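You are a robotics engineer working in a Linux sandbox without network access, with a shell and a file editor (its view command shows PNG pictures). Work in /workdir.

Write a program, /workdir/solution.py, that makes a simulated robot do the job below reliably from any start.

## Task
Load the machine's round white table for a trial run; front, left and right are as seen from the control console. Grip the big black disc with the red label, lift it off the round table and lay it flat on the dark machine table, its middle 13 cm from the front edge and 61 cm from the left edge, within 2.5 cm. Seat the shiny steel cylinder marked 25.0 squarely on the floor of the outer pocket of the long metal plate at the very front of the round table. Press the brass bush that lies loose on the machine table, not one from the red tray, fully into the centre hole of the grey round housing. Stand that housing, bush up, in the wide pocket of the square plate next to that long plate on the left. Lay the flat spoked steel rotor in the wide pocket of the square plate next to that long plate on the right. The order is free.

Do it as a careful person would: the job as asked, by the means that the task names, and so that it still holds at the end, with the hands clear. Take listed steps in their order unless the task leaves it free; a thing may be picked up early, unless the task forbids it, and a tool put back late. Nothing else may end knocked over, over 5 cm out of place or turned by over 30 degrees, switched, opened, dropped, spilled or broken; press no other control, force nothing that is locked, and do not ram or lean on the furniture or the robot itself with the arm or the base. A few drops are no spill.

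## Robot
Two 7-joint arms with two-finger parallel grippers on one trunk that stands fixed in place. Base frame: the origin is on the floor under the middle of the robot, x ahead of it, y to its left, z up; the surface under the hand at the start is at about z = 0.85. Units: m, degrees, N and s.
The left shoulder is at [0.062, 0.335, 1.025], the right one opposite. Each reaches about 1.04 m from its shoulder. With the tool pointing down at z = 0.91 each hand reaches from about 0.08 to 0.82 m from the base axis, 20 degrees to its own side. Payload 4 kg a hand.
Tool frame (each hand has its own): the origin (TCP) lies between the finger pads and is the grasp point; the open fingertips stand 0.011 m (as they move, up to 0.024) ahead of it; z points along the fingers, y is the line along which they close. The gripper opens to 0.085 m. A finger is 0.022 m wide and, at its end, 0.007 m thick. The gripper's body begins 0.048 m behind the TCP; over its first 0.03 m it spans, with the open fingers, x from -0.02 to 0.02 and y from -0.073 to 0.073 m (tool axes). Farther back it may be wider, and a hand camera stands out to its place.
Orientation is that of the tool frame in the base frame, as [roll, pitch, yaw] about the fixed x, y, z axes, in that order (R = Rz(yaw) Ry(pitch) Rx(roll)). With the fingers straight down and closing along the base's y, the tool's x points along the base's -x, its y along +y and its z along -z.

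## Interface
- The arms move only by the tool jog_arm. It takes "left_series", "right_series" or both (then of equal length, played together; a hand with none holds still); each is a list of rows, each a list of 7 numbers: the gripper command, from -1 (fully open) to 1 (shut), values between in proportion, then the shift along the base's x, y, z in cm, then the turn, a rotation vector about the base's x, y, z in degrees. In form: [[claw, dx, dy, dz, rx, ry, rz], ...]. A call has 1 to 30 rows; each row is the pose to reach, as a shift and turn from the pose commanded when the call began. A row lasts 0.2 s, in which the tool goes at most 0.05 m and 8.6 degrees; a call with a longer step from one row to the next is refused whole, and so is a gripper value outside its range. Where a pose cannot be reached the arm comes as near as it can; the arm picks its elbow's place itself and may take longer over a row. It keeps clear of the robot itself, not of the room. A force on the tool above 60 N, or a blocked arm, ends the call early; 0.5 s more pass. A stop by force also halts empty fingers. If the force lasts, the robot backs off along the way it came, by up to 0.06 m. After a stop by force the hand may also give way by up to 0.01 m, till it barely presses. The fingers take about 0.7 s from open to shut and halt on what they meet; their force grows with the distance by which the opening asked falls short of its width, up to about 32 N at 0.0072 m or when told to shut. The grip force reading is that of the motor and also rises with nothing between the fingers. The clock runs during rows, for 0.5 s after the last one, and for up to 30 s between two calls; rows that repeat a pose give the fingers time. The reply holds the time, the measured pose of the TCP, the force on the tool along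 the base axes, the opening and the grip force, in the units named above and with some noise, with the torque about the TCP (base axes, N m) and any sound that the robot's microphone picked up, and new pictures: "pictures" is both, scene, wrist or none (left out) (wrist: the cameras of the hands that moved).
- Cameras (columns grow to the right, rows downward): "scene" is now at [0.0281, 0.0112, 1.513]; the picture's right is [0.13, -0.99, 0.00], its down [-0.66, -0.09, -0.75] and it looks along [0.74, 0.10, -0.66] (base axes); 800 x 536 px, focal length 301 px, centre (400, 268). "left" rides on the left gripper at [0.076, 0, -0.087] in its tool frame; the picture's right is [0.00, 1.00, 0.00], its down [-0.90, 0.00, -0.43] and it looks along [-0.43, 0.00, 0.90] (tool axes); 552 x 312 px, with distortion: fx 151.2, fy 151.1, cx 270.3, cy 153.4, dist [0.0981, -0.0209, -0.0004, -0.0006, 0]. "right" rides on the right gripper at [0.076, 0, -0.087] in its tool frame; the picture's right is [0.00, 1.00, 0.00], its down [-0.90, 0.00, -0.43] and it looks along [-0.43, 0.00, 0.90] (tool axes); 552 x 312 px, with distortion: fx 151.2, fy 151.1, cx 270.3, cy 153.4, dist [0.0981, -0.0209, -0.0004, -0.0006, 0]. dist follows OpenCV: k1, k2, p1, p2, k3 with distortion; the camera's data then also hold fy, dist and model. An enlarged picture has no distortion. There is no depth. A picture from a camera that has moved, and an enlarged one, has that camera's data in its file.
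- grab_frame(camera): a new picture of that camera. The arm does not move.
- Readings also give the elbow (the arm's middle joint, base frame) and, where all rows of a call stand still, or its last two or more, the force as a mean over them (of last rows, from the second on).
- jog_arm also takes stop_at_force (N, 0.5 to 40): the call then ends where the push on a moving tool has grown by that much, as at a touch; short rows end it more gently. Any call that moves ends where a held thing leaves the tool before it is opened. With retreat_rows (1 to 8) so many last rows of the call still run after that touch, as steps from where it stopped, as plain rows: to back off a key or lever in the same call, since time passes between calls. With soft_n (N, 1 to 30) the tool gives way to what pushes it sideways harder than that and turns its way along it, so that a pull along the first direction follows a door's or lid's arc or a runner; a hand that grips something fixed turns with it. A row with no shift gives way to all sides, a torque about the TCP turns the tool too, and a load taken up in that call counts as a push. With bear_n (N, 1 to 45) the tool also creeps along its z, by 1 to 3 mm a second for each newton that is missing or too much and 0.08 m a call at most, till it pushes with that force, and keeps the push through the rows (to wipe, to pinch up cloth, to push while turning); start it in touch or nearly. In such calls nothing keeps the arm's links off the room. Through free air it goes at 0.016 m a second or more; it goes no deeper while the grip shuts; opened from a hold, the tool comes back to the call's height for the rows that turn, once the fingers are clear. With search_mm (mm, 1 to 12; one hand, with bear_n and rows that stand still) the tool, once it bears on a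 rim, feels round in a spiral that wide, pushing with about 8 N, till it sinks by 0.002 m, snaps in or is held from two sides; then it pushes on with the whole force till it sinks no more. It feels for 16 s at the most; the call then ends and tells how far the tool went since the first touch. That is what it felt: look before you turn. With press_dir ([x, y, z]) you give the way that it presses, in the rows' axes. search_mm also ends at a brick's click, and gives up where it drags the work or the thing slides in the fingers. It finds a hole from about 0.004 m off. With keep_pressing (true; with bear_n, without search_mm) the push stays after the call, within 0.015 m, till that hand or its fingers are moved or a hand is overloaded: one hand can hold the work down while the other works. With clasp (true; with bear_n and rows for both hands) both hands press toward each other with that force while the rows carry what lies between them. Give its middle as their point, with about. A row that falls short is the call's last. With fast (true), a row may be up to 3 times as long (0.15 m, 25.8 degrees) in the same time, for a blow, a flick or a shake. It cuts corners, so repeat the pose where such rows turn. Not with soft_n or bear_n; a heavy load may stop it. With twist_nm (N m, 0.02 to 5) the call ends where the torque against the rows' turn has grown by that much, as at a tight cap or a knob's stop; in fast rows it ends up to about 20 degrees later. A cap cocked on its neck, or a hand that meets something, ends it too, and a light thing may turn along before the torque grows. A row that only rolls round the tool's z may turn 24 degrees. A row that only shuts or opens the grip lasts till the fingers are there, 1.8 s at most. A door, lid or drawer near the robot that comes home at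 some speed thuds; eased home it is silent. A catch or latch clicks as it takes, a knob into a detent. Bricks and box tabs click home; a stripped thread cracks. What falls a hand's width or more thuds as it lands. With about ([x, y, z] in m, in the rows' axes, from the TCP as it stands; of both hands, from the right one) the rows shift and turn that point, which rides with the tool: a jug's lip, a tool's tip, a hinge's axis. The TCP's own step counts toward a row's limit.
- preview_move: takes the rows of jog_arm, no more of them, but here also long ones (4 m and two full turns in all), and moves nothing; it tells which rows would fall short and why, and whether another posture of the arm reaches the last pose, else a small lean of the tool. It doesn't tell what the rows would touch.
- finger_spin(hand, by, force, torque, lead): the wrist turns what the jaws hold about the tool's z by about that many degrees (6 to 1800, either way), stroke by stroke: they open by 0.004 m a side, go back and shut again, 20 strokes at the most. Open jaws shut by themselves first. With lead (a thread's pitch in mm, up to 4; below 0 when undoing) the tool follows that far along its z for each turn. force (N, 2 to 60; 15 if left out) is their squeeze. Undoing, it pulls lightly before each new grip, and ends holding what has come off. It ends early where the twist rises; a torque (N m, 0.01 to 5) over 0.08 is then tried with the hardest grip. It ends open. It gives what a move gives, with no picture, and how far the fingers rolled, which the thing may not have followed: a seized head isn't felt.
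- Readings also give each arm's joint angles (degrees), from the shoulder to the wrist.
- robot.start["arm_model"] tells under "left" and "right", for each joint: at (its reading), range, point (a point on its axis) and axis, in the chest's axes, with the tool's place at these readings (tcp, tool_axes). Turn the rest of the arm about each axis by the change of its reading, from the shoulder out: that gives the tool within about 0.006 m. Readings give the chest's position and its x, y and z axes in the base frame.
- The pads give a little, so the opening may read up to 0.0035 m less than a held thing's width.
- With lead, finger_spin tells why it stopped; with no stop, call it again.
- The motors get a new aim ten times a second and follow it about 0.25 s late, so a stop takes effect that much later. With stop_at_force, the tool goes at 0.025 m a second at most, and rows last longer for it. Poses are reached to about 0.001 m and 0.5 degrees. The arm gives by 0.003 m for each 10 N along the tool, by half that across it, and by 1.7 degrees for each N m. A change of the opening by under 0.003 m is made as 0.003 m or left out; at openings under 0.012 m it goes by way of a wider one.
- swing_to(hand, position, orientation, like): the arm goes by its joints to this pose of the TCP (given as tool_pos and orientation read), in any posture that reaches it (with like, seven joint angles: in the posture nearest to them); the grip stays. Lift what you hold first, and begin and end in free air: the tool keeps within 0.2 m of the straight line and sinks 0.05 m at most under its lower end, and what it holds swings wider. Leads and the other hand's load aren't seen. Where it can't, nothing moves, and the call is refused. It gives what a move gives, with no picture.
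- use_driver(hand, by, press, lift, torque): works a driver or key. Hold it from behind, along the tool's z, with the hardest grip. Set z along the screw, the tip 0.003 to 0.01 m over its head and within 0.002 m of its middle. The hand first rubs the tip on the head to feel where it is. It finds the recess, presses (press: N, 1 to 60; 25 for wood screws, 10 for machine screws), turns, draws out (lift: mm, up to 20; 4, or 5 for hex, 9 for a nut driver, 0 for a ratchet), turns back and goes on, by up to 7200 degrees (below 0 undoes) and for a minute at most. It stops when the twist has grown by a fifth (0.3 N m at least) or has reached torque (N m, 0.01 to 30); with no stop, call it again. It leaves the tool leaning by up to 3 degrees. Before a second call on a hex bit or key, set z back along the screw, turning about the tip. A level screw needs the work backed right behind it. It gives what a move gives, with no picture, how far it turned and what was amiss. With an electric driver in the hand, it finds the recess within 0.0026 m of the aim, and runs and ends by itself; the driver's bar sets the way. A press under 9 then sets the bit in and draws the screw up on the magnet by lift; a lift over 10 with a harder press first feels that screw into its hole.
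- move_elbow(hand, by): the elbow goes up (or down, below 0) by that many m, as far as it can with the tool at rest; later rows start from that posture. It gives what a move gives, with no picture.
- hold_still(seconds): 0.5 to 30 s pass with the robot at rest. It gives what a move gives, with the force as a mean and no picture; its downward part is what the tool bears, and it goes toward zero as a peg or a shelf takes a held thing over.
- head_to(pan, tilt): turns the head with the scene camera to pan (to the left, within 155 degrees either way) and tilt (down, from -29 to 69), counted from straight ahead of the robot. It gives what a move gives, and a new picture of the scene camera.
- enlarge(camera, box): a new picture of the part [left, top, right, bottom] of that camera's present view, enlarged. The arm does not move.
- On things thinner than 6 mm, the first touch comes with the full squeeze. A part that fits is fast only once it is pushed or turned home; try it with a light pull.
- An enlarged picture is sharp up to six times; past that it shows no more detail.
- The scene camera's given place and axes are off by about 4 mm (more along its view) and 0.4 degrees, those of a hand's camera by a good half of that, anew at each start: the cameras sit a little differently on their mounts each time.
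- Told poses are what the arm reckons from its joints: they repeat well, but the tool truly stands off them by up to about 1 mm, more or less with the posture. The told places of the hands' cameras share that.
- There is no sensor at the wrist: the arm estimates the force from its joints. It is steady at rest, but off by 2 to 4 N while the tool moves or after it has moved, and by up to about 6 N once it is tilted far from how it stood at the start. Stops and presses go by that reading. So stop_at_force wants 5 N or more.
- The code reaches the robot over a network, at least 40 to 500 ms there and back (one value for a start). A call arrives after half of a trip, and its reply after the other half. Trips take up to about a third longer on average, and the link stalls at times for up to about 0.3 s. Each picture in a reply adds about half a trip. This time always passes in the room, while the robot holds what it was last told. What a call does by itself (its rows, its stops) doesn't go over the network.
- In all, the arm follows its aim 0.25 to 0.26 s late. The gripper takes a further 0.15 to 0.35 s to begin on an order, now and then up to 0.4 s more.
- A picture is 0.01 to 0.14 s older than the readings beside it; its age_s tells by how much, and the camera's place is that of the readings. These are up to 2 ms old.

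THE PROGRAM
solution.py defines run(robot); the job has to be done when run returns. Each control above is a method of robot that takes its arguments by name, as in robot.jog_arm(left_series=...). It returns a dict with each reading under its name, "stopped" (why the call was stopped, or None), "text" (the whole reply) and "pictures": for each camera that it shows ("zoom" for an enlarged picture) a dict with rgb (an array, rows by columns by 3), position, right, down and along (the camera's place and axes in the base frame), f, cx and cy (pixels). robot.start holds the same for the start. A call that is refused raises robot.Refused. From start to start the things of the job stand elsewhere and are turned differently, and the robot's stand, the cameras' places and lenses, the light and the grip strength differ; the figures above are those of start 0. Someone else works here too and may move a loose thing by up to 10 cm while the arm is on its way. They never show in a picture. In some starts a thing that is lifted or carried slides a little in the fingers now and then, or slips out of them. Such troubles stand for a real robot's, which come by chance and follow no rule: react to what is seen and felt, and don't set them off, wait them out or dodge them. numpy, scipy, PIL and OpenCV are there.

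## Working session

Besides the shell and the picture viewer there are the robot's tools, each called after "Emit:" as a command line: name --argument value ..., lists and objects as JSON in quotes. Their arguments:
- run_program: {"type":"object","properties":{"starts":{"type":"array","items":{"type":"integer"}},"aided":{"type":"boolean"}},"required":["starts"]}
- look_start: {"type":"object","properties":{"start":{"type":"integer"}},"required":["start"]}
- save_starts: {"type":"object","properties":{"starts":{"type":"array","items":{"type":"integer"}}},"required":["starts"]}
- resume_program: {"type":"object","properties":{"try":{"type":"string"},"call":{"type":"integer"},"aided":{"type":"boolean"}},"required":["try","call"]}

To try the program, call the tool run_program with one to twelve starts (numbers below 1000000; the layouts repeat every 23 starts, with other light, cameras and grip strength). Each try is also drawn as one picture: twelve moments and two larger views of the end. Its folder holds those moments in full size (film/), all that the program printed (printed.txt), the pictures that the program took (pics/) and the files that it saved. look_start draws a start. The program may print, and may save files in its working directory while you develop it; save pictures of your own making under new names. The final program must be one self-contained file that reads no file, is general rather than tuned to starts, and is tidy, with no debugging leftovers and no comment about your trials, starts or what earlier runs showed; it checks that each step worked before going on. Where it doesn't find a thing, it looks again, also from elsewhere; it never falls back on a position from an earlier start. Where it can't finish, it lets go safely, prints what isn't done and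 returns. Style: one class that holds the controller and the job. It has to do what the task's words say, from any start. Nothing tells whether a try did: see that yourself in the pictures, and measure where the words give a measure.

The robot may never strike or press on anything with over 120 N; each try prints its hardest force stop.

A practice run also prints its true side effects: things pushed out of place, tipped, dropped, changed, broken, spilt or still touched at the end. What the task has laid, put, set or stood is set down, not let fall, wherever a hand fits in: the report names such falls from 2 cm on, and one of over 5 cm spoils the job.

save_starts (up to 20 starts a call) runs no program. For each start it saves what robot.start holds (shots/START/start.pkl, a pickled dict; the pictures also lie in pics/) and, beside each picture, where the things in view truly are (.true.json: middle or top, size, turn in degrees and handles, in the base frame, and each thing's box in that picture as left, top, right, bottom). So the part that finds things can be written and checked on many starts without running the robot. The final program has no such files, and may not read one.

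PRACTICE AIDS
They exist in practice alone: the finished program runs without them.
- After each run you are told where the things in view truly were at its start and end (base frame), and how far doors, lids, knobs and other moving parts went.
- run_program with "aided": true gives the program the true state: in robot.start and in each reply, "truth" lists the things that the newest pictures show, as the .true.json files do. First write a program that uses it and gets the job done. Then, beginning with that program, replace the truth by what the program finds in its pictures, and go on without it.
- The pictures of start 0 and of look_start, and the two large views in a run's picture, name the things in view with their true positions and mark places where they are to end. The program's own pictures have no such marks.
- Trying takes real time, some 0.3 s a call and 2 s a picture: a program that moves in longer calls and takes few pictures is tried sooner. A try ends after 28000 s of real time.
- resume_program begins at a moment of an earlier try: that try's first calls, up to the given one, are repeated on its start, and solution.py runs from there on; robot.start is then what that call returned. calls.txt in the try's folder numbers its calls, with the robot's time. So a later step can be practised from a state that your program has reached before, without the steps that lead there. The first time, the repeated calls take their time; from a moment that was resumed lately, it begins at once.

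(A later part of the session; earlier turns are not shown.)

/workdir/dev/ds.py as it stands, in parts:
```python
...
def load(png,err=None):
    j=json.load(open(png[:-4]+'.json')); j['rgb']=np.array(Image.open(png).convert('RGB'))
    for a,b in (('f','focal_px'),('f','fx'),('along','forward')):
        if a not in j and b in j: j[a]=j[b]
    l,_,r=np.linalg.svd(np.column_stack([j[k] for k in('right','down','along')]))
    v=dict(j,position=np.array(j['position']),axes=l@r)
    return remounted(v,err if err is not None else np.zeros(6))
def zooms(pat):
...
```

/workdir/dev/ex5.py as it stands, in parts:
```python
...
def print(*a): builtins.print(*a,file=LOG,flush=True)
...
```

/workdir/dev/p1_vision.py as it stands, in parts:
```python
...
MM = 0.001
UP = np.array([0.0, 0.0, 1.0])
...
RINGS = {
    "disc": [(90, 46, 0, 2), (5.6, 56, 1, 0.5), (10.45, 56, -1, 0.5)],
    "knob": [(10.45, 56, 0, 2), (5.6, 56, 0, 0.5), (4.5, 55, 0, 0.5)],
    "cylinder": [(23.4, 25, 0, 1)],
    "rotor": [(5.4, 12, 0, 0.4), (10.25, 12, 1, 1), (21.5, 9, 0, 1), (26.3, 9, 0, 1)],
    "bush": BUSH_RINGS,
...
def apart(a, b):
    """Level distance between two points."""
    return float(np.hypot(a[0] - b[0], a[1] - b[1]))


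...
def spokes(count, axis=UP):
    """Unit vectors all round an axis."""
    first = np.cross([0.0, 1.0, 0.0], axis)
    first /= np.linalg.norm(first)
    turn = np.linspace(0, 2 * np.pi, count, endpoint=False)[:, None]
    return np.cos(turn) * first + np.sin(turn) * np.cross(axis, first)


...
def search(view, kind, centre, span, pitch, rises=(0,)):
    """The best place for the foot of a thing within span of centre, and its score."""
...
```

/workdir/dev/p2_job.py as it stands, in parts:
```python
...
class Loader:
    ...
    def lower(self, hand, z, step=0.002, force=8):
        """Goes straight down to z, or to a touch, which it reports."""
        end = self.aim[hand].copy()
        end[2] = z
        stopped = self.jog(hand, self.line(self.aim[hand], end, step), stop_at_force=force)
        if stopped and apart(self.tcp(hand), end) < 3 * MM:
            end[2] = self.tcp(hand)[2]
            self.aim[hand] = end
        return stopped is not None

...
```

Emit:
run_program --starts '[21,18,44,50]' --aided true

```text
start 21: the program ran to its end; ended at 417 s after 196 calls; force stops 0; side effects: none; picture: runs/021_start21/film.png
truly, at the start (base frame, m): disc middle [0.73, -0.085, 0.967], turned -90.0 degrees; machine table front top [0.348, -0.09, 0.85], turned -90.0 degrees; setting master middle [0.415, -0.093, 0.862], turned -5.0 degrees; first housing nest top [0.682, -0.05, 0.93], turned 180.0 degrees; tall housing middle [0.341, -0.041, 0.865], turned -161.0 degrees; sixth wide nest top [0.71, 0.088, 0.929], turned 150.0 degrees; rotor middle [0.338, -0.523, 0.856], turned -51.0 degrees; first wide nest top [0.71, -0.189, 0.929], turned -150.0 degrees; brass bush middle [0.4, -0.19, 0.856], turned -90.0 degrees; ram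 button middle [0.556, -0.305, 0.911], slid to -0.0 (shut 0.0, open 0.005); index button middle [0.556, -0.25, 0.911], slid to -0.0 (shut 0.0, open 0.005); gauge button middle [0.556, -0.36, 0.911], slid to -0.0 (shut 0.0, open 0.005); cycle button middle [0.556, -0.415, 0.911], slid to -0.0 (shut 0.0, open 0.005); reset button middle [0.556, -0.47, 0.911], slid to -0.0 (shut 0.0, open 0.005); emergency stop middle [0.556, -0.535, 0.932], slid to 0.0 (shut 0.0, open 0.008); housing middle [0.816, 0.182, 0.943], turned -52.0 degrees
truly, at the end (base frame, m): disc middle [0.352, 0.21, 0.878], turned -90.0 degrees; machine table front top [0.348, -0.09, 0.85], turned -90.0 degrees; setting master middle [0.682, -0.05, 0.942], turned -7.0 degrees; first housing nest top [0.682, -0.05, 0.93], turned 180.0 degrees; tall housing middle [0.709, 0.089, 0.944], turned -173.0 degrees; sixth wide nest top [0.71, 0.088, 0.929], turned 150.0 degrees; rotor middle [0.71, -0.189, 0.935], turned -21.0 degrees; first wide nest top [0.71, -0.189, 0.929], turned -150.0 degrees; emergency stop middle [0.556, -0.535, 0.932], slid to 0.0 (shut 0.0, open 0.008); lamp switch middle [0.556, -0.61, 0.916], turned to 90.0 degrees (shut 0.0, open 90.0); brass bush middle [0.518, 0.549, 0.86], turned -90.0 degrees; housing middle [0.535, 0.634, 0.867], turned -6.0 degrees; reset button middle [0.556, -0.47, 0.911], slid to -0.0 (shut 0.0, open 0.005); brass bush middle [0.518, 0.515, 0.86], turned -90.0 degrees; housing middle [0.535, 0.695, 0.867], turned -43.0 degrees; brass bush middle [0.518, 0.481, 0.86], turned -90.0 degrees
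truly, parts that move: ram button slides from 0 (shut) to 5 (open) mm: -0 at the start, -0 to -0 on the way, -0 at the end; index button slides from 0 (shut) to 5 (open) mm: -0 at the start, -0 to -0 on the way, -0 at the end; gauge button slides from 0 (shut) to 5 (open) mm: -0 at the start, -0 to -0 on the way, -0 at the end; cycle button slides from 0 (shut) to 5 (open) mm: -0 at the start, -0 to -0 on the way, -0 at the end; reset button slides from 0 (shut) to 5 (open) mm: -0 at the start, -0 to -0 on the way, -0 at the end; emergency stop slides from 0 (shut) to 8 (open) mm: 0 at the start, 0 to 0 on the way, 0 at the end; lamp switch turns from 0 (shut) to 90 (open) degrees: 90 at the start, 90 to 90 on the way, 90 at the end; near box flap turns from 0 (shut) to 175 (open) degrees: 158.1 at the start, 158.1 to 158.1 on the way, 158.1 at the end

start 18: the program ran to its end; ended at 490 s after 221 calls; force stops 0; side effects: none; picture: runs/021_start18/film.png
truly, at the start (base frame, m): disc middle [0.73, -0.085, 0.967], turned -90.0 degrees; machine table front top [0.348, -0.09, 0.85], turned -90.0 degrees; setting master middle [0.261, -0.029, 0.862], turned 57.0 degrees; first housing nest top [0.682, -0.05, 0.93], turned 180.0 degrees; tall housing middle [0.458, -0.075, 0.865], turned -59.0 degrees; sixth wide nest top [0.71, 0.089, 0.929], turned 150.0 degrees; rotor middle [0.288, -0.183, 0.856], turned -161.0 degrees; first wide nest top [0.71, -0.188, 0.929], turned -150.0 degrees; brass bush middle [0.4, -0.19, 0.856], turned -90.0 degrees; index button middle [0.556, -0.25, 0.911], slid to -0.0 (shut 0.0, open 0.005); ram button middle [0.556, -0.305, 0.911], slid to -0.0 (shut 0.0, open 0.005); gauge button middle [0.556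, -0.36, 0.911], slid to -0.0 (shut 0.0, open 0.005); cycle button middle [0.556, -0.415, 0.911], slid to -0.0 (shut 0.0, open 0.005); reset button middle [0.556, -0.47, 0.911], slid to -0.0 (shut 0.0, open 0.005); emergency stop middle [0.556, -0.535, 0.932], slid to 0.0 (shut 0.0, open 0.008); brass bush middle [0.518, 0.481, 0.86], turned -90.0 degrees
truly, at the end (base frame, m): disc middle [0.351, 0.207, 0.878], turned -90.0 degrees; machine table front top [0.348, -0.09, 0.85], turned -90.0 degrees; setting master middle [0.682, -0.05, 0.942], turned 55.0 degrees; first housing nest top [0.682, -0.05, 0.93], turned 180.0 degrees; tall housing middle [0.709, 0.089, 0.944], turned -67.0 degrees; sixth wide nest top [0.71, 0.089, 0.929], turned 150.0 degrees; rotor middle [0.709, -0.19, 0.935], turned -136.0 degrees; first wide nest top [0.71, -0.188, 0.929], turned -150.0 degrees; emergency stop middle [0.556, -0.535, 0.932], slid to 0.0 (shut 0.0, open 0.008); lamp switch middle [0.556, -0.61, 0.916], turned to 90.0 degrees (shut 0.0, open 90.0); brass bush middle [0.518, 0.549, 0.86], turned -90.0 degrees; housing middle [0.535, 0.634, 0.867], turned -6.0 degrees; reset button middle [0.556, -0.47, 0.911], slid to -0.0 (shut 0.0, open 0.005); brass bush middle [0.518, 0.515, 0.86], turned -90.0 degrees; housing middle [0.535, 0.695, 0.867], turned -43.0 degrees; brass bush middle [0.518, 0.481, 0.86], turned -90.0 degrees
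truly, parts that move: index button slides from 0 (shut) to 5 (open) mm: -0 at the start, -0 to -0 on the way, -0 at the end; ram button slides from 0 (shut) to 5 (open) mm: -0 at the start, -0 to -0 on the way, -0 at the end; gauge button slides from 0 (shut) to 5 (open) mm: -0 at the start, -0 to -0 on the way, -0 at the end; cycle button slides from 0 (shut) to 5 (open) mm: -0 at the start, -0 to -0 on the way, -0 at the end; reset button slides from 0 (shut) to 5 (open) mm: -0 at the start, -0 to -0 on the way, -0 at the end; emergency stop slides from 0 (shut) to 8 (open) mm: 0 at the start, 0 to 0 on the way, 0 at the end; lamp switch turns from 0 (shut) to 90 (open) degrees: 90 at the start, 90 to 90 on the way, 90 at the end; near box flap turns from 0 (shut) to 175 (open) degrees: 158.1 at the start, 158.1 to 158.1 on the way, 158.1 at the end
While trying to put the bush into the housing: the bush slipped out of the fingers.

start 44: the program ran to its end; ended at 629 s after 335 calls; force stops 0; side effects: none; picture: runs/021_start44/film.png
truly, at the start (base frame, m): disc middle [0.73, -0.085, 0.967], turned -90.0 degrees; machine table front top [0.348, -0.09, 0.85], turned -90.0 degrees; setting master middle [0.415, -0.093, 0.862], turned -5.0 degrees; first housing nest top [0.682, -0.05, 0.93], turned 180.0 degrees; tall housing middle [0.341, -0.041, 0.865], turned -161.0 degrees; sixth wide nest top [0.71, 0.089, 0.929], turned 150.0 degrees; rotor middle [0.338, -0.523, 0.856], turned -50.0 degrees; first wide nest top [0.71, -0.188, 0.929], turned -150.0 degrees; index button middle [0.556, -0.25, 0.911], slid to -0.0 (shut 0.0, open 0.005); brass bush middle [0.4, -0.19, 0.856], turned -90.0 degrees; ram button middle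 [0.556, -0.305, 0.911], slid to -0.0 (shut 0.0, open 0.005); gauge button middle [0.556, -0.36, 0.911], slid to -0.0 (shut 0.0, open 0.005); cycle button middle [0.556, -0.415, 0.911], slid to -0.0 (shut 0.0, open 0.005); reset button middle [0.556, -0.47, 0.911], slid to -0.0 (shut 0.0, open 0.005); emergency stop middle [0.556, -0.535, 0.932], slid to 0.0 (shut 0.0, open 0.008); housing middle [0.816, 0.182, 0.943], turned -52.0 degrees
truly, at the end (base frame, m): disc middle [0.314, 0.149, 0.878], turned -103.0 degrees; machine table front top [0.348, -0.09, 0.85], turned -90.0 degrees; setting master middle [0.682, -0.05, 0.942], turned -7.0 degrees; first housing nest top [0.682, -0.05, 0.93], turned 180.0 degrees; tall housing middle [0.71, 0.088, 0.944], turned -159.0 degrees; sixth wide nest top [0.71, 0.089, 0.929], turned 150.0 degrees; rotor middle [0.71, -0.188, 0.935], turned -27.0 degrees; first wide nest top [0.71, -0.188, 0.929], turned -150.0 degrees; emergency stop middle [0.556, -0.535, 0.932], slid to 0.0 (shut 0.0, open 0.008); lamp switch middle [0.556, -0.61, 0.916], turned to 90.0 degrees (shut 0.0, open 90.0); brass bush middle [0.518, 0.549, 0.86], turned -90.0 degrees; housing middle [0.535, 0.634, 0.867], turned -6.0 degrees; reset button middle [0.556, -0.47, 0.911], slid to -0.0 (shut 0.0, open 0.005); brass bush middle [0.518, 0.515, 0.86], turned -90.0 degrees; housing middle [0.535, 0.695, 0.867], turned -43.0 degrees; brass bush middle [0.518, 0.481, 0.86], turned -90.0 degrees
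truly, parts that move: index button slides from 0 (shut) to 5 (open) mm: -0 at the start, -0 to -0 on the way, -0 at the end; ram button slides from 0 (shut) to 5 (open) mm: -0 at the start, -0 to -0 on the way, -0 at the end; gauge button slides from 0 (shut) to 5 (open) mm: -0 at the start, -0 to -0 on the way, -0 at the end; cycle button slides from 0 (shut) to 5 (open) mm: -0 at the start, -0 to -0 on the way, -0 at the end; reset button slides from 0 (shut) to 5 (open) mm: -0 at the start, -0 to -0 on the way, -0 at the end; emergency stop slides from 0 (shut) to 8 (open) mm: 0 at the start, 0 to 0 on the way, 0 at the end; lamp switch turns from 0 (shut) to 90 (open) degrees: 90 at the start, 90 to 90 on the way, 90 at the end; near box flap turns from 0 (shut) to 175 (open) degrees: 158.1 at the start, 158.1 to 158.1 on the way, 158.1 at the end
While trying to lay the disc on the machine table: the disc slipped out of the fingers.
While trying to lay the disc on the machine table: the disc slipped out of the fingers.
While trying to lay the disc on the machine table: the disc slipped out of the fingers.
While trying to lay the disc on the machine table: the disc is not to be found.
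While trying to lay the disc on the machine table: the disc slipped out of the fingers.

start 50: the program ran to its end; ended at 550 s after 226 calls; force stops 0; side effects: none; picture: runs/021_start50/film.png
truly, at the start (base frame, m): disc middle [0.68, -0.135, 0.967], turned -90.0 degrees; machine table front top [0.298, -0.14, 0.85], turned -90.0 degrees; setting master middle [0.395, -0.356, 0.862], turned 166.0 degrees; first housing nest top [0.632, -0.1, 0.93], turned 180.0 degrees; tall housing middle [0.371, -0.13, 0.865], turned 46.0 degrees; sixth wide nest top [0.66, 0.038, 0.929], turned 150.0 degrees; rotor middle [0.403, -0.531, 0.856], turned -141.0 degrees; first wide nest top [0.66, -0.239, 0.929], turned -150.0 degrees; housing middle [0.766, 0.132, 0.943], turned -52.0 degrees; index button middle [0.506, -0.3, 0.911], slid to -0.0 (shut 0.0, open 0.005); ram button middle [0.506, -0.355, 0.911], slid to -0.0 (shut 0.0, open 0.005); brass bush middle [0.35, -0.24, 0.856], turned -90.0 degrees; gauge button middle [0.506, -0.41, 0.911], slid to -0.0 (shut 0.0, open 0.005); cycle button middle [0.506, -0.465, 0.911], slid to -0.0 (shut 0.0, open 0.005); reset button middle [0.506, -0.52, 0.911], slid to -0.0 (shut 0.0, open 0.005); emergency stop middle [0.506, -0.585, 0.932], slid to 0.0 (shut 0.0, open 0.008)
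truly, at the end (base frame, m): disc middle [0.298, 0.16, 0.878], turned -90.0 degrees; machine table front top [0.298, -0.14, 0.85], turned -90.0 degrees; setting master middle [0.632, -0.1, 0.942], turned 164.0 degrees; first housing nest top [0.632, -0.1, 0.93], turned 180.0 degrees; tall housing middle [0.66, 0.038, 0.944], turned 111.0 degrees; sixth wide nest top [0.66, 0.038, 0.929], turned 150.0 degrees; rotor middle [0.659, -0.239, 0.935], turned -114.0 degrees; first wide nest top [0.66, -0.239, 0.929], turned -150.0 degrees; emergency stop middle [0.506, -0.585, 0.932], slid to 0.0 (shut 0.0, open 0.008); lamp switch middle [0.506, -0.66, 0.916], turned to 90.0 degrees (shut 0.0, open 90.0); reset button middle [0.506, -0.52, 0.911], slid to -0.0 (shut 0.0, open 0.005); housing middle [0.485, 0.584, 0.867], turned -6.0 degrees; housing middle [0.485, 0.645, 0.867], turned -43.0 degrees; cycle button middle [0.506, -0.465, 0.911], slid to -0.0 (shut 0.0, open 0.005); brass bush middle [0.468, 0.499, 0.86], turned -90.0 degrees; housing middle [0.485, 0.706, 0.867], turned -80.0 degrees
truly, parts that move: index button slides from 0 (shut) to 5 (open) mm: -0 at the start, -0 to -0 on the way, -0 at the end; ram button slides from 0 (shut) to 5 (open) mm: -0 at the start, -0 to -0 on the way, -0 at the end; gauge button slides from 0 (shut) to 5 (open) mm: -0 at the start, -0 to -0 on the way, -0 at the end; cycle button slides from 0 (shut) to 5 (open) mm: -0 at the start, -0 to -0 on the way, -0 at the end; reset button slides from 0 (shut) to 5 (open) mm: -0 at the start, -0 to -0 on the way, -0 at the end; emergency stop slides from 0 (shut) to 8 (open) mm: 0 at the start, 0 to 0 on the way, 0 at the end; lamp switch turns from 0 (shut) to 90 (open) degrees: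 90 at the start, 90 to 90 on the way, 90 at the end; near box flap turns from 0 (shut) to 175 (open) degrees: 158.1 at the start, 158.1 to 158.1 on the way, 158.1 at the end
While trying to measure the machine: the housing is no longer in its place.
```

```bash
cd /workdir; grep -n "TRUE disc\|> move_disc\|> load_pocket\|!! move_disc\|= locate . *[a-z]* disc" runs/021_start44/log.txt | sed 's/  */ /g' | cut -c1-130; grep -h MISS runs/021_*/log.txt | sed 's/  */ /g' | cut -c1-120 | head -40; grep -h "commanded pose" runs/021_start21/log.txt | head -1 | cut -c150-420
```

```text
1: TRUE disc [0.73, -0.085, 0.967] 0 [0.939, 0.995]
236:> move_disc 
272: = locate right disc -> [729.1 -84.4 934.7]
287: TRUE disc [0.73, -0.084, 0.978] 0 [0.949, 1.007]
291: TRUE disc [0.682, -0.049, 0.967] 0 [0.938, 0.995]
296: !! move_disc RuntimeError('the disc slipped out of the fingers')
313:> move_disc 
348: = locate right disc -> [681.2 -48.9 934.7]
363: TRUE disc [0.682, -0.048, 0.978] 0 [0.949, 1.007]
367: TRUE disc [0.474, 0.017, 0.911] 22 [0.845, 0.977]
370: TRUE disc [0.473, 0.017, 0.91] 22 [0.843, 0.976]
373: !! move_disc RuntimeError('the disc slipped out of the fingers')
390:> move_disc 
425: = locate right disc -> [462.6 17.3 878.0]
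439: TRUE disc [0.473, 0.018, 0.909] 22 [0.843, 0.976]
441: TRUE disc [0.474, 0.017, 0.921] 22 [0.854, 0.988]
445: TRUE disc [0.45, 0.02, 0.905] 19 [0.844, 0.967]
450: !! move_disc RuntimeError('the disc slipped out of the fingers')
471:> move_disc 
558: !! move_disc RuntimeError('the disc is not to be found')
579:> move_disc 
619: = locate right disc -> [441.0 20.2 874.0]
631: TRUE disc [0.45, 0.02, 0.905] 19 [0.844, 0.966]
633: TRUE disc [0.45, 0.02, 0.905] 19 [0.844, 0.967]
635: TRUE disc [0.45, 0.02, 0.905] 19 [0.844, 0.966]
637: TRUE disc [0.447, 0.019, 0.905] 18 [0.844, 0.965]
642: !! move_disc RuntimeError('the disc slipped out of the fingers')
663:> move_disc 
704: = locate right disc -> [438.0 18.6 874.0]
719: TRUE disc [0.447, 0.019, 0.916] 18 [0.855, 0.976]
723: TRUE disc [0.359, 0.212, 0.912] 16 [0.854, 0.969]
725: TRUE disc [0.356, 0.211, 0.89] 8 [0.847, 0.933]
727: TRUE disc [0.352, 0.211, 0.878] 0 [0.85, 0.906]
730: TRUE disc [0.353, 0.211, 0.878] 0 [0.85, 0.906]
745: = locate right disc -> [352.7 212.0 850.0]
747:> load_pocket cylinder
847:> load_pocket bushed housing
859: TRUE disc [0.314, 0.149, 0.878] 0 [0.85, 0.906]
925:> load_pocket rotor
 MISS True None [ 1.9 -1. 4.1 -0.3 0.3 -0. ] [-0.1 -0.6 0.3 0.2 -0.3 0. ]
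 MISS True None [ 2.4 0.5 3.6 -0.2 -0.5 -1. ] [-0.3 0. -0.7 -0. 0.3 -0.1]
 MISS True None [ 0.3 0.4 17.5 0.4 0.1 -0. ] [ 0.4 0.5 17.7 0.4 0.1 -0. ]
 MISS True None [ 2.8 0.8 3.6 0. -0.1 -1. ] [-0.6 -0.3 -0.5 0.1 -0.1 -0.1]
 MISS True None [ 0.2 -0.3 17.3 0.2 -0.1 -0. ] [ 0.1 0.3 0. 0.2 -0.1 -0. ]
 MISS True None [ 2.5 0.3 3.6 0.1 -0. -1. ] [-0.3 0.2 -0.5 0.1 -0. -0. ]
 MISS True None [ 0.3 0.1 16.3 0.1 -0.2 0.1] [ 0. 0.7 -0.1 0.1 -0.1 -0. ]
ight hand): the force on the tool changed by as much as was asked; the commanded pose now lies on the row's line, as far along as the tool got
```

```bash
cd /workdir; sed -n 843,866p runs/021_start44/log.txt | grep -v "enlarge\|= fit_foot\|> sight\|= search" | sed 's/^ *//; s/jog_a //; s/stop_at_force/saf/' | cut -c1-170; echo; sed -n 471,558p runs/021_start44/log.txt | grep "disc\|knob" | grep -v "> " | sed 's/^ *//; s/jog_a //; s/stop_at_force/saf/' | cut -c1-130
```

```text
#287 r 529.8 [687.7 -61.1 1018.7] (179.8,-17.9,24.2) F (0.3,0.5,-2.3) w 0.0 J (19,41,-9,54,7,67,-2)  
= square_cylinder right -> True
= seated cylinder -> True
> recover 
> load_pocket bushed housing
> seated bushed housing
= seated bushed housing -> False
> pick bushed housing [712.4 88.3 929.0] (-30.25,59.75)
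> plan_grasp bushed housing [338.3 -41.8 850.0] [712.4 88.3 929.0]
= plan_grasp bushed housing [338.3 -41.8 850.0] [712.4 88.3 929.0] -> (left,12,-30,-30.25)
#288 r 534.2 [350.1 -599.9 1119.3] (179.8,-0.2,0) F (-0.4,1.4,-0.2) w 0.0 J (-35,11,10,81,-2,88,45)  
> unwind right
#289 swing r 536.2 [350.3 -599.8 1119.9] (179.8,0.1,0.1) F (0.1,-0.4,-1) w 0.0 J (-15,12,36,81,-7,89,51)  
> locate left bushed housing
> inspect left bushed housing [338.3 -41.8 850.0]
#290 l 540.5 [311.6 -5.9 932.5] (179.7,-18,-53) F (1.9,-0.5,1.4) w 85.3 J (37,13,-18,119,8,31,-8)  
TRUE disc [0.314, 0.149, 0.878] 0 [0.85, 0.906]
= sight left bushed housing [338.3 -41.8 850.0] -> [340.1 -42.1 850.0]
= inspect left bushed housing [338.3 -41.8 850.0] -> [340.1 -42.1 850.0]
= locate left bushed housing -> [340.1 -42.1 850.0]

!! locate RuntimeError('the disc is not to be found')
!! pick RuntimeError('the disc is not to be found')
!! move_disc RuntimeError('the disc is not to be found')
```

View /workdir/runs/021_start44/film.png

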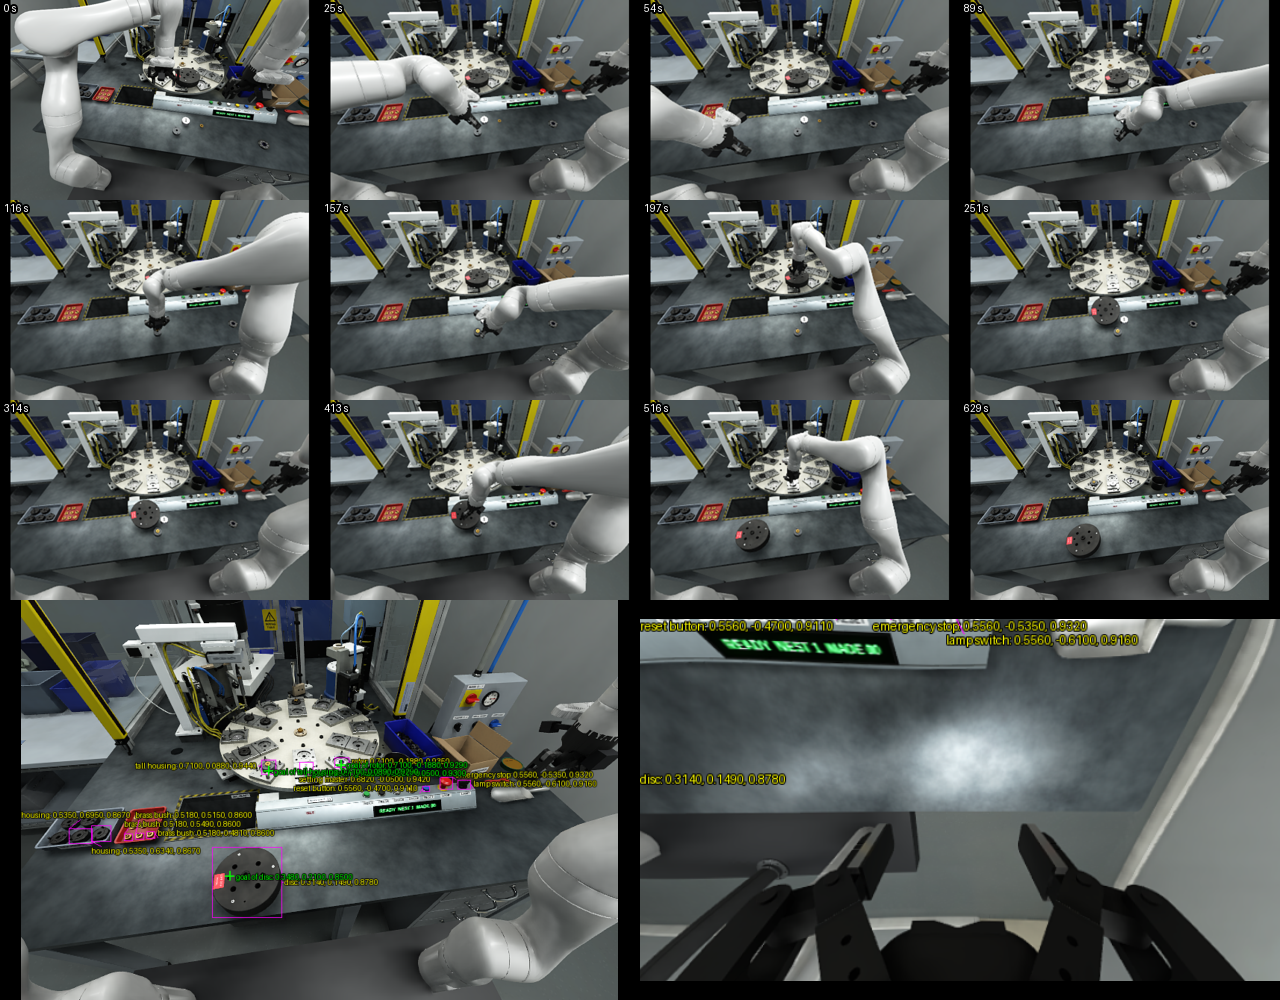

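```bash
cd /workdir; sed -n 420,642p runs/021_start44/log.txt | grep "= search disc\|= search knob\|jog_a\|TRUE disc" | sed 's/^ *//; s/jog_a //; s/stop_at_force/saf/; s/ J (.*) {/ {/; s/ J ([-0-9,]*)//' | cut -c1-140 | grep -v "(0.145,0.22).*,0\.[0-3]"
```

```text
= search knob [476.1 15.3 878.0] 0.03 -> ([462.6 17.3 881.0],0.7215)
#142 r 270.0 [441.3 -14.2 978.0] (-179.8,-18,39.7) F (-0.7,-0.8,-0.7) w 36.5  
#143 r 272.7 [461.5 17.6 980.0] (-179.8,-11.9,0) F (-1.8,-1.8,-1) w 36.5  
#144 r 273.9 [461.5 17.4 969.3] (-179.8,-11.9,0.1) F (-1.6,0.3,0.1) w 36.5 {'saf': 10} 
= search knob [462.6 17.3 878.0] 0.01 -> ([461.1 17.3 875.0],0.5507)
#146 r 277.2 [461.3 17.6 949.6] (-179.9,-11.9,0.1) F (-1.6,0.9,1.2) w 36.5 {'saf': 8} stopped in row 12 (right hand): the force on the tool 
#147 r 278.3 [461.4 17.9 950.7] (-179.8,-11.9,0.1) F (-1,1.2,-0.3) w 36.5  
#148 r 280.1 [461.1 17.7 950.9] (-179.8,-11.9,0.1) F (-1.2,0.9,-0.9) w 22.3  
TRUE disc [0.473, 0.018, 0.909] 22 [0.843, 0.976]
#149 r 281.8 [461.4 16.8 962.0] (-179.8,-11.8,0.1) F (-1.4,1.6,-8.8) w 22.3  
TRUE disc [0.474, 0.017, 0.921] 22 [0.854, 0.988]
#150 r 283.5 [442.4 51.5 1003.4] (-179.9,-12,0) F (-1.1,-0.3,1) w 0.0  stopped in row 6 (right hand): the held thing left the tool; the comm
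TRUE disc [0.45, 0.02, 0.905] 19 [0.844, 0.967]
#151 r 285.3 [442.2 51.6 1003.3] (-179.9,-12,0.1) F (-1.4,0.1,0.8) w 30.7  
#152 r 287.0 [442.3 51.2 1037.8] (-179.9,-11.9,0.1) F (-1.7,0.7,-1.7) w 30.7  
#153 r 291.4 [349.8 -600.4 1120.1] (-179.7,0.1,0.1) F (-0.6,2,-0.9) w 30.7  
#162 r 300.3 [349.9 -599.9 1120.1] (-179.8,0.1,0.1) F (-0.7,1.8,-0.9) w 85.3  
#163 r 304.8 [409.7 18.9 1019.2] (-179.7,-18.1,44.7) F (-0.6,-0.4,-0.5) w 85.3  
= search disc [442.4 51.5 850.0] 0.12 -> ([455.9 23.0 866.0],0.4623)
#165 r 307.3 [421.6 -7.5 965.3] (-179.8,-17.9,41.7) F (0.1,-0.1,0.5) w 85.3  
= search knob [455.9 23.0 866.0] 0.03 -> ([439.4 21.0 869.0],0.5545)
#167 r 309.1 [405.3 -9.4 965.6] (-179.8,-18,42.7) F (0.4,-0.3,-1.7) w 85.3  
= search knob [439.2 21.4 866.0] 0.03 -> ([440.2 20.9 869.0],0.4969)
#169 r 313.6 [349.8 -600.8 1119.4] (-179.7,0.1,-0.2) F (-0.6,0.6,0) w 85.3  
#174 r 321.0 [409.9 19.5 963.7] (-179.6,-18,44.5) F (-1,-0.2,-1.9) w 85.3  
= search knob [442.4 51.5 850.0] 0.03 -> ([415.4 54.5 844.0],0.3972)
#176 r 323.4 [319.2 -80.4 1019.5] (-179.8,-17.9,44.1) F (1.9,0.9,-1.1) w 85.3  
= search disc [351.8 -48.6 850.0] 0.12 -> ([444.8 23.4 866.0],0.2335)
#178 r 326.3 [307.2 -261.1 1019.2] (-179.8,-18.1,15.4) F (-1.4,2.5,-2.9) w 85.3  
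= search disc [350.9 -248.6 850.0] 0.12 -> ([253.4 -284.6 870.0],0.2449)
#180 r 330.3 [328.6 112.7 1019.5] (-180,-18,58.8) F (-1.9,-0.3,-1.4) w 85.3  
= search disc [352.6 151.4 850.0] 0.12 -> ([448.6 31.4 874.0],0.288)
#182 r 335.0 [307.6 -431.9 1019.5] (-179.7,-18,-22) F (-0.6,0.4,-0.7) w 85.3  
= search disc [350.0 -448.6 850.0] 0.12 -> ([339.5 -505.6 874.0],0.2395)
#184 r 340.7 [334.1 309.8 1019.2] (-179.8,-17.8,64.7) F (-0.3,-0.7,-0.9) w 85.3  
= search disc [353.5 351.4 850.0] 0.12 -> ([343.0 232.9 874.0],0.1949)
#186 r 347.3 [318.3 -615.7 1019.8] (-179.8,-18.2,-47.6) F (-0.6,1.8,-0.6) w 85.3  
= search disc [349.1 -648.6 850.0] 0.12 -> ([332.6 -692.1 862.0],0.1817)
#188 r 352.5 [660.0 -68.6 1107.6] (-179.9,-17.8,23.7) F (-1.7,0.1,0.2) w 85.3  
= search disc [701.8 -50.2 938.7] 0.12 -> ([718.3 26.3 938.7],0.3198)
#190 r 357.6 [349.6 -600.5 1119.2] (-179.6,0,0) F (-0.6,1.1,0) w 85.3  
#199 r 368.9 [409.9 19.6 1019.9] (-180,-18.2,44.9) F (0.3,0.5,-1.2) w 85.3  
= search disc [442.4 51.5 850.0] 0.12 -> ([455.9 20.0 874.0],0.457)
#201 r 371.2 [421.9 -10.7 973.7] (180,-18.1,41.7) F (-1,-1.3,0.2) w 85.3  
= search knob [455.9 20.0 874.0] 0.03 -> ([441.4 21.0 877.0],0.71)
#203 r 373.0 [407.6 -9.8 973.8] (-180,-18.1,42.7) F (2,0,-0.9) w 85.3  
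= search knob [440.9 21.5 874.0] 0.03 -> ([441.4 20.5 877.0],0.619)
#205 r 375.7 [407.6 -9.9 973.5] (180,-18,42.7) F (2,0,-0.9) w 36.0  
#206 r 378.5 [439.5 20.0 975.5] (-179.8,-12.1,0.2) F (-1.2,-0.2,-0.1) w 36.0  
#207 r 379.8 [439.6 19.7 964.4] (-179.9,-12.1,0.2) F (-1.3,0.4,0.2) w 36.0 {'saf': 10} 
= search knob [441.0 20.2 874.0] 0.01 -> ([442.0 21.2 877.0],0.6397)
#209 r 383.1 [440.0 20.3 945.2] (-179.9,-12.1,0.2) F (-1.4,0.3,1) w 36.5 {'saf': 8} stopped in row 12 (right hand): the force on the tool ch
TRUE disc [0.45, 0.02, 0.905] 19 [0.844, 0.966]
#210 r 384.2 [440.4 20.0 946.3] (-179.8,-12.1,0.2) F (-0.5,0.1,-0.7) w 36.0  
TRUE disc [0.45, 0.02, 0.905] 19 [0.844, 0.967]
#211 r 385.8 [440.2 20.0 946.3] (-179.9,-12.1,0.2) F (-0.8,0,-0.9) w 22.3  
TRUE disc [0.45, 0.02, 0.905] 19 [0.844, 0.966]
#212 r 387.7 [440.2 19.8 957.6] (-179.8,-12.1,0.2) F (0.1,0.3,0.3) w 0.0  stopped in row 5 (right hand): the held thing left the tool; the c
TRUE disc [0.447, 0.019, 0.905] 18 [0.844, 0.965]
#213 r 389.6 [440.1 19.7 957.6] (-179.8,-12.1,0.2) F (0,0.3,0.3) w 30.7  
#214 r 391.2 [439.8 19.7 992.6] (-179.8,-12.1,0.2) F (-0.6,0.2,-1.3) w 30.7  
```

```bash
cd /workdir; cat runs/0[12]*/printed.txt | grep "While trying\|Not done" | sed 's/While trying to //' | sort | uniq -c | sort -rn | cut -c1-150 | head -24; cat > dev/dt.py <<'E'
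exec(open('/workdir/dev/ds.py').read())
for z in zooms('0[12][0-9]*'):
    if z['model']=='disc' and z['cam']!='scene' and z['true'] is not None and apart(z['true'][0],z['guess'])<.12 and z['true'][1]>2:
        print(z['run'],z['n'],z['true'][0],z['true'][1],np.round(z['found'],3),z['score'])
E
python3 dev/dt.py
```

```text
      9 put the cylinder into its pocket: the right arm did not get there: it fell short.
      8 put the cylinder into its pocket: the cylinder slipped out of the fingers.
      8 p: the bushed housing is not to be found.
      8 lay the disc on the machine table: the right arm did not get there: it fell short.
      7 put the rotor into its pocket: the right arm did not get there: it fell short.
      7 put the bushed housing into its pocket: the left arm did not get there: it fell short.
      7 put the bush into the housing: the fingers missed the bush.
      7 b: something is in the way of the right hand.
      6 put the rotor into its pocket: overturned the rotor by 180.
      6 put the bushed housing into its pocket: overturned the bushed housing by 90.
      6 lay the disc on the machine table: the disc slipped out of the fingers.
      5 put the cylinder into its pocket: overturned the cylinder by 90.
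      4 put the rotor into its pocket: the rotor slipped out of the fingers.
      4 put the bush into the housing: overturned the bush by 180.
      4 press the bush home: the right arm did not get there: it fell short.
      3 put the rotor into its pocket: the rotor is no longer in its place.
      3 put the cylinder into its pocket: the cylinder does not go in.
      3 put the bushed housing into its pocket: the bushed housing slipped out of the fingers.
      3 put the bush into the housing: the bush slipped out of the fingers.
      3 measure the machine: the housing is no longer in its place.
      3 Not done: put the bushed housing into its pocket.
      2 put the bush into the housing: overturned the bush by 90.
      2 b: the bush slipped out of the fingers.
      2 Not done: put the rotor into its pocket.
021_start44 139 [0.473 0.017 0.91 ] 22 [0.476 0.015 0.878] 0.4046
021_start44 164 [0.45  0.02  0.905] 19 [0.456 0.023 0.866] 0.4623
021_start44 177 [0.45  0.02  0.905] 19 [0.445 0.023 0.866] 0.2335
021_start44 200 [0.45  0.02  0.905] 19 [0.456 0.02  0.874] 0.457
021_start44 226 [0.447 0.019 0.905] 18 [0.454 0.02  0.874] 0.5169
```

```bash
cd /workdir; cat > dev/dt.py <<'E'
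exec(open('/workdir/dev/ds.py').read())
import time
def search_leaning(view, kind, foot):
    top = foot + RINGS[kind][-1][1] * MM * UP
    found = []
    for lean in Rotation.from_rotvec([tilt * axis for tilt in (10, 21) for axis in spokes(8)], degrees=True).as_matrix():
        levelled = dict(view, position=top + (view["position"] - top) @ lean, axes=lean.T @ view["axes"])
        place, score = search(levelled, kind, foot, 0.025, 2 * MM, np.arange(-15, 16, 5) * MM)
        found.append((foot + lean @ (place - foot), score, lean[:,2].round(2)))
    return max(found, key=lambda item: item[1])
k=0
for z in zooms('02[01]*'):
    if z['model']=='disc' and z['cam']!='scene' and z['true'] is not None and (z['run']=='021_start44' or k<3):
        k+=1
        t=time.time(); v=load(z['file'],z['err']); r=search_leaning(v,'disc',z['found'])
        print(z['run'],z['n'],z['true'][0],z['true'][1],np.round(z['found'],3),z['score'],'->',np.round(r[0],3),round(r[1],2),r[2],round(time.time()-t,1))
    if z['model']=='knob' and z['run']=='021_start44':
        v=load(z['file'],z['err']); r=search(v,'knob',z['guess'],.03,.5*MM,np.arange(-9,13,3)*MM); print('   knob',z['n'],z['guess'].round(3),z['score'],r[0].round(3),round(r[1],2))
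E
python3 dev/dt.py
```

```text
020_start17 105 [ 0.73  -0.085  0.967] 0 [ 0.731 -0.085  0.935] 0.6195 -> [ 0.725 -0.079  0.933] 0.55 [-0.12  0.12  0.98] 2.6
020_start17 124 [0.351 0.209 0.878] 0 [0.351 0.209 0.846] 0.6013 -> [0.359 0.209 0.85 ] 0.52 [ 0.17 -0.    0.98] 2.7
020_start18 99 [ 0.73  -0.085  0.967] 0 [ 0.73  -0.085  0.935] 0.6235 -> [ 0.718 -0.097  0.939] 0.56 [-0.25 -0.25  0.93] 2.5
021_start44 89 [ 0.73  -0.085  0.967] 0 [ 0.73  -0.085  0.935] 0.6238 -> [ 0.728 -0.076  0.938] 0.56 [0.   0.17 0.98] 2.7
   knob 91 [ 0.73  -0.085  0.935] 0.9219 [ 0.729 -0.084  0.935] 0.93
   knob 95 [ 0.729 -0.084  0.935] 0.7138 [ 0.728 -0.084  0.935] 0.73
021_start44 114 [ 0.682 -0.049  0.967] 0 [ 0.681 -0.049  0.935] 0.5757 -> [ 0.676 -0.043  0.938] 0.52 [-0.12  0.12  0.98] 2.2
   knob 116 [ 0.681 -0.049  0.935] 0.8893 [ 0.682 -0.048  0.947] 0.9
   knob 120 [ 0.681 -0.049  0.935] 0.6991 [ 0.68  -0.048  0.935] 0.74
021_start44 139 [0.473 0.017 0.91 ] 22 [0.476 0.015 0.878] 0.4046 -> [0.463 0.017 0.878] 0.46 [-0.36  0.    0.93] 2.8
   knob 141 [0.476 0.015 0.878] 0.7215 [0.463 0.017 0.884] 0.77
   knob 145 [0.463 0.017 0.878] 0.5507 [0.461 0.017 0.875] 0.57
021_start44 164 [0.45  0.02  0.905] 19 [0.456 0.023 0.866] 0.4623 -> [0.469 0.034 0.875] 0.5 [0.25 0.25 0.93] 2.2
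   knob 166 [0.456 0.023 0.866] 0.5545 [0.441 0.022 0.878] 0.74
   knob 168 [0.439 0.021 0.866] 0.4969 [0.441 0.02  0.878] 0.61
   knob 175 [0.442 0.052 0.85 ] 0.3972 [0.415 0.054 0.841] 0.41
021_start44 177 [0.45  0.02  0.905] 19 [0.445 0.023 0.866] 0.2335 -> [0.441 0.023 0.875] 0.29 [-0.36  0.    0.93] 2.7
021_start44 179 [0.45  0.02  0.905] 19 [ 0.253 -0.285  0.87 ] 0.2449 -> [ 0.251 -0.294  0.868] 0.25 [ 0.   -0.17  0.98] 2.7
021_start44 181 [0.45  0.02  0.905] 19 [0.449 0.031 0.874] 0.288 -> [0.443 0.017 0.872] 0.57 [-0.36  0.    0.93] 2.9
021_start44 183 [0.45  0.02  0.905] 19 [ 0.34  -0.506  0.874] 0.2395 -> [ 0.341 -0.5    0.892] 0.27 [-0.25 -0.25  0.93] 2.9
021_start44 185 [0.45  0.02  0.905] 19 [0.343 0.233 0.874] 0.1949 -> [0.322 0.217 0.855] 0.25 [-0.17  0.    0.98] 2.5
021_start44 187 [0.45  0.02  0.905] 19 [ 0.333 -0.692  0.862] 0.1817 -> [ 0.307 -0.666  0.857] 0.19 [-0.36  0.    0.93] 2.6
021_start44 189 [0.45  0.02  0.905] 19 [0.718 0.026 0.939] 0.3198 -> [0.718 0.025 0.944] 0.3 [0.   0.17 0.98] 2.6
021_start44 200 [0.45  0.02  0.905] 19 [0.456 0.02  0.874] 0.457 -> [0.441 0.02  0.874] 0.51 [-0.36  0.    0.93] 2.5
   knob 202 [0.456 0.02  0.874] 0.71 [0.442 0.021 0.883] 0.79
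   knob 204 [0.441 0.022 0.874] 0.619 [0.441 0.021 0.886] 0.82
   knob 208 [0.441 0.02  0.874] 0.6397 [0.44  0.021 0.874] 0.67
021_start44 226 [0.447 0.019 0.905] 18 [0.454 0.02  0.874] 0.5169 -> [0.462 0.026 0.872] 0.55 [0.12 0.12 0.98] 2.6
   knob 228 [0.454 0.02  0.874] 0.6992 [0.439 0.019 0.883] 0.79
   knob 230 [0.438 0.019 0.874] 0.6574 [0.438 0.019 0.886] 0.81
   knob 234 [0.438 0.019 0.874] 0.6505 [0.438 0.02  0.874] 0.67
021_start44 246 [0.353 0.211 0.878] 0 [0.351 0.211 0.85 ] 0.5739 -> [0.351 0.203 0.849] 0.53 [ 0.   -0.17  0.98] 2.7
   knob 248 [0.351 0.211 0.85 ] 0.7589 [0.352 0.212 0.862] 0.93
```

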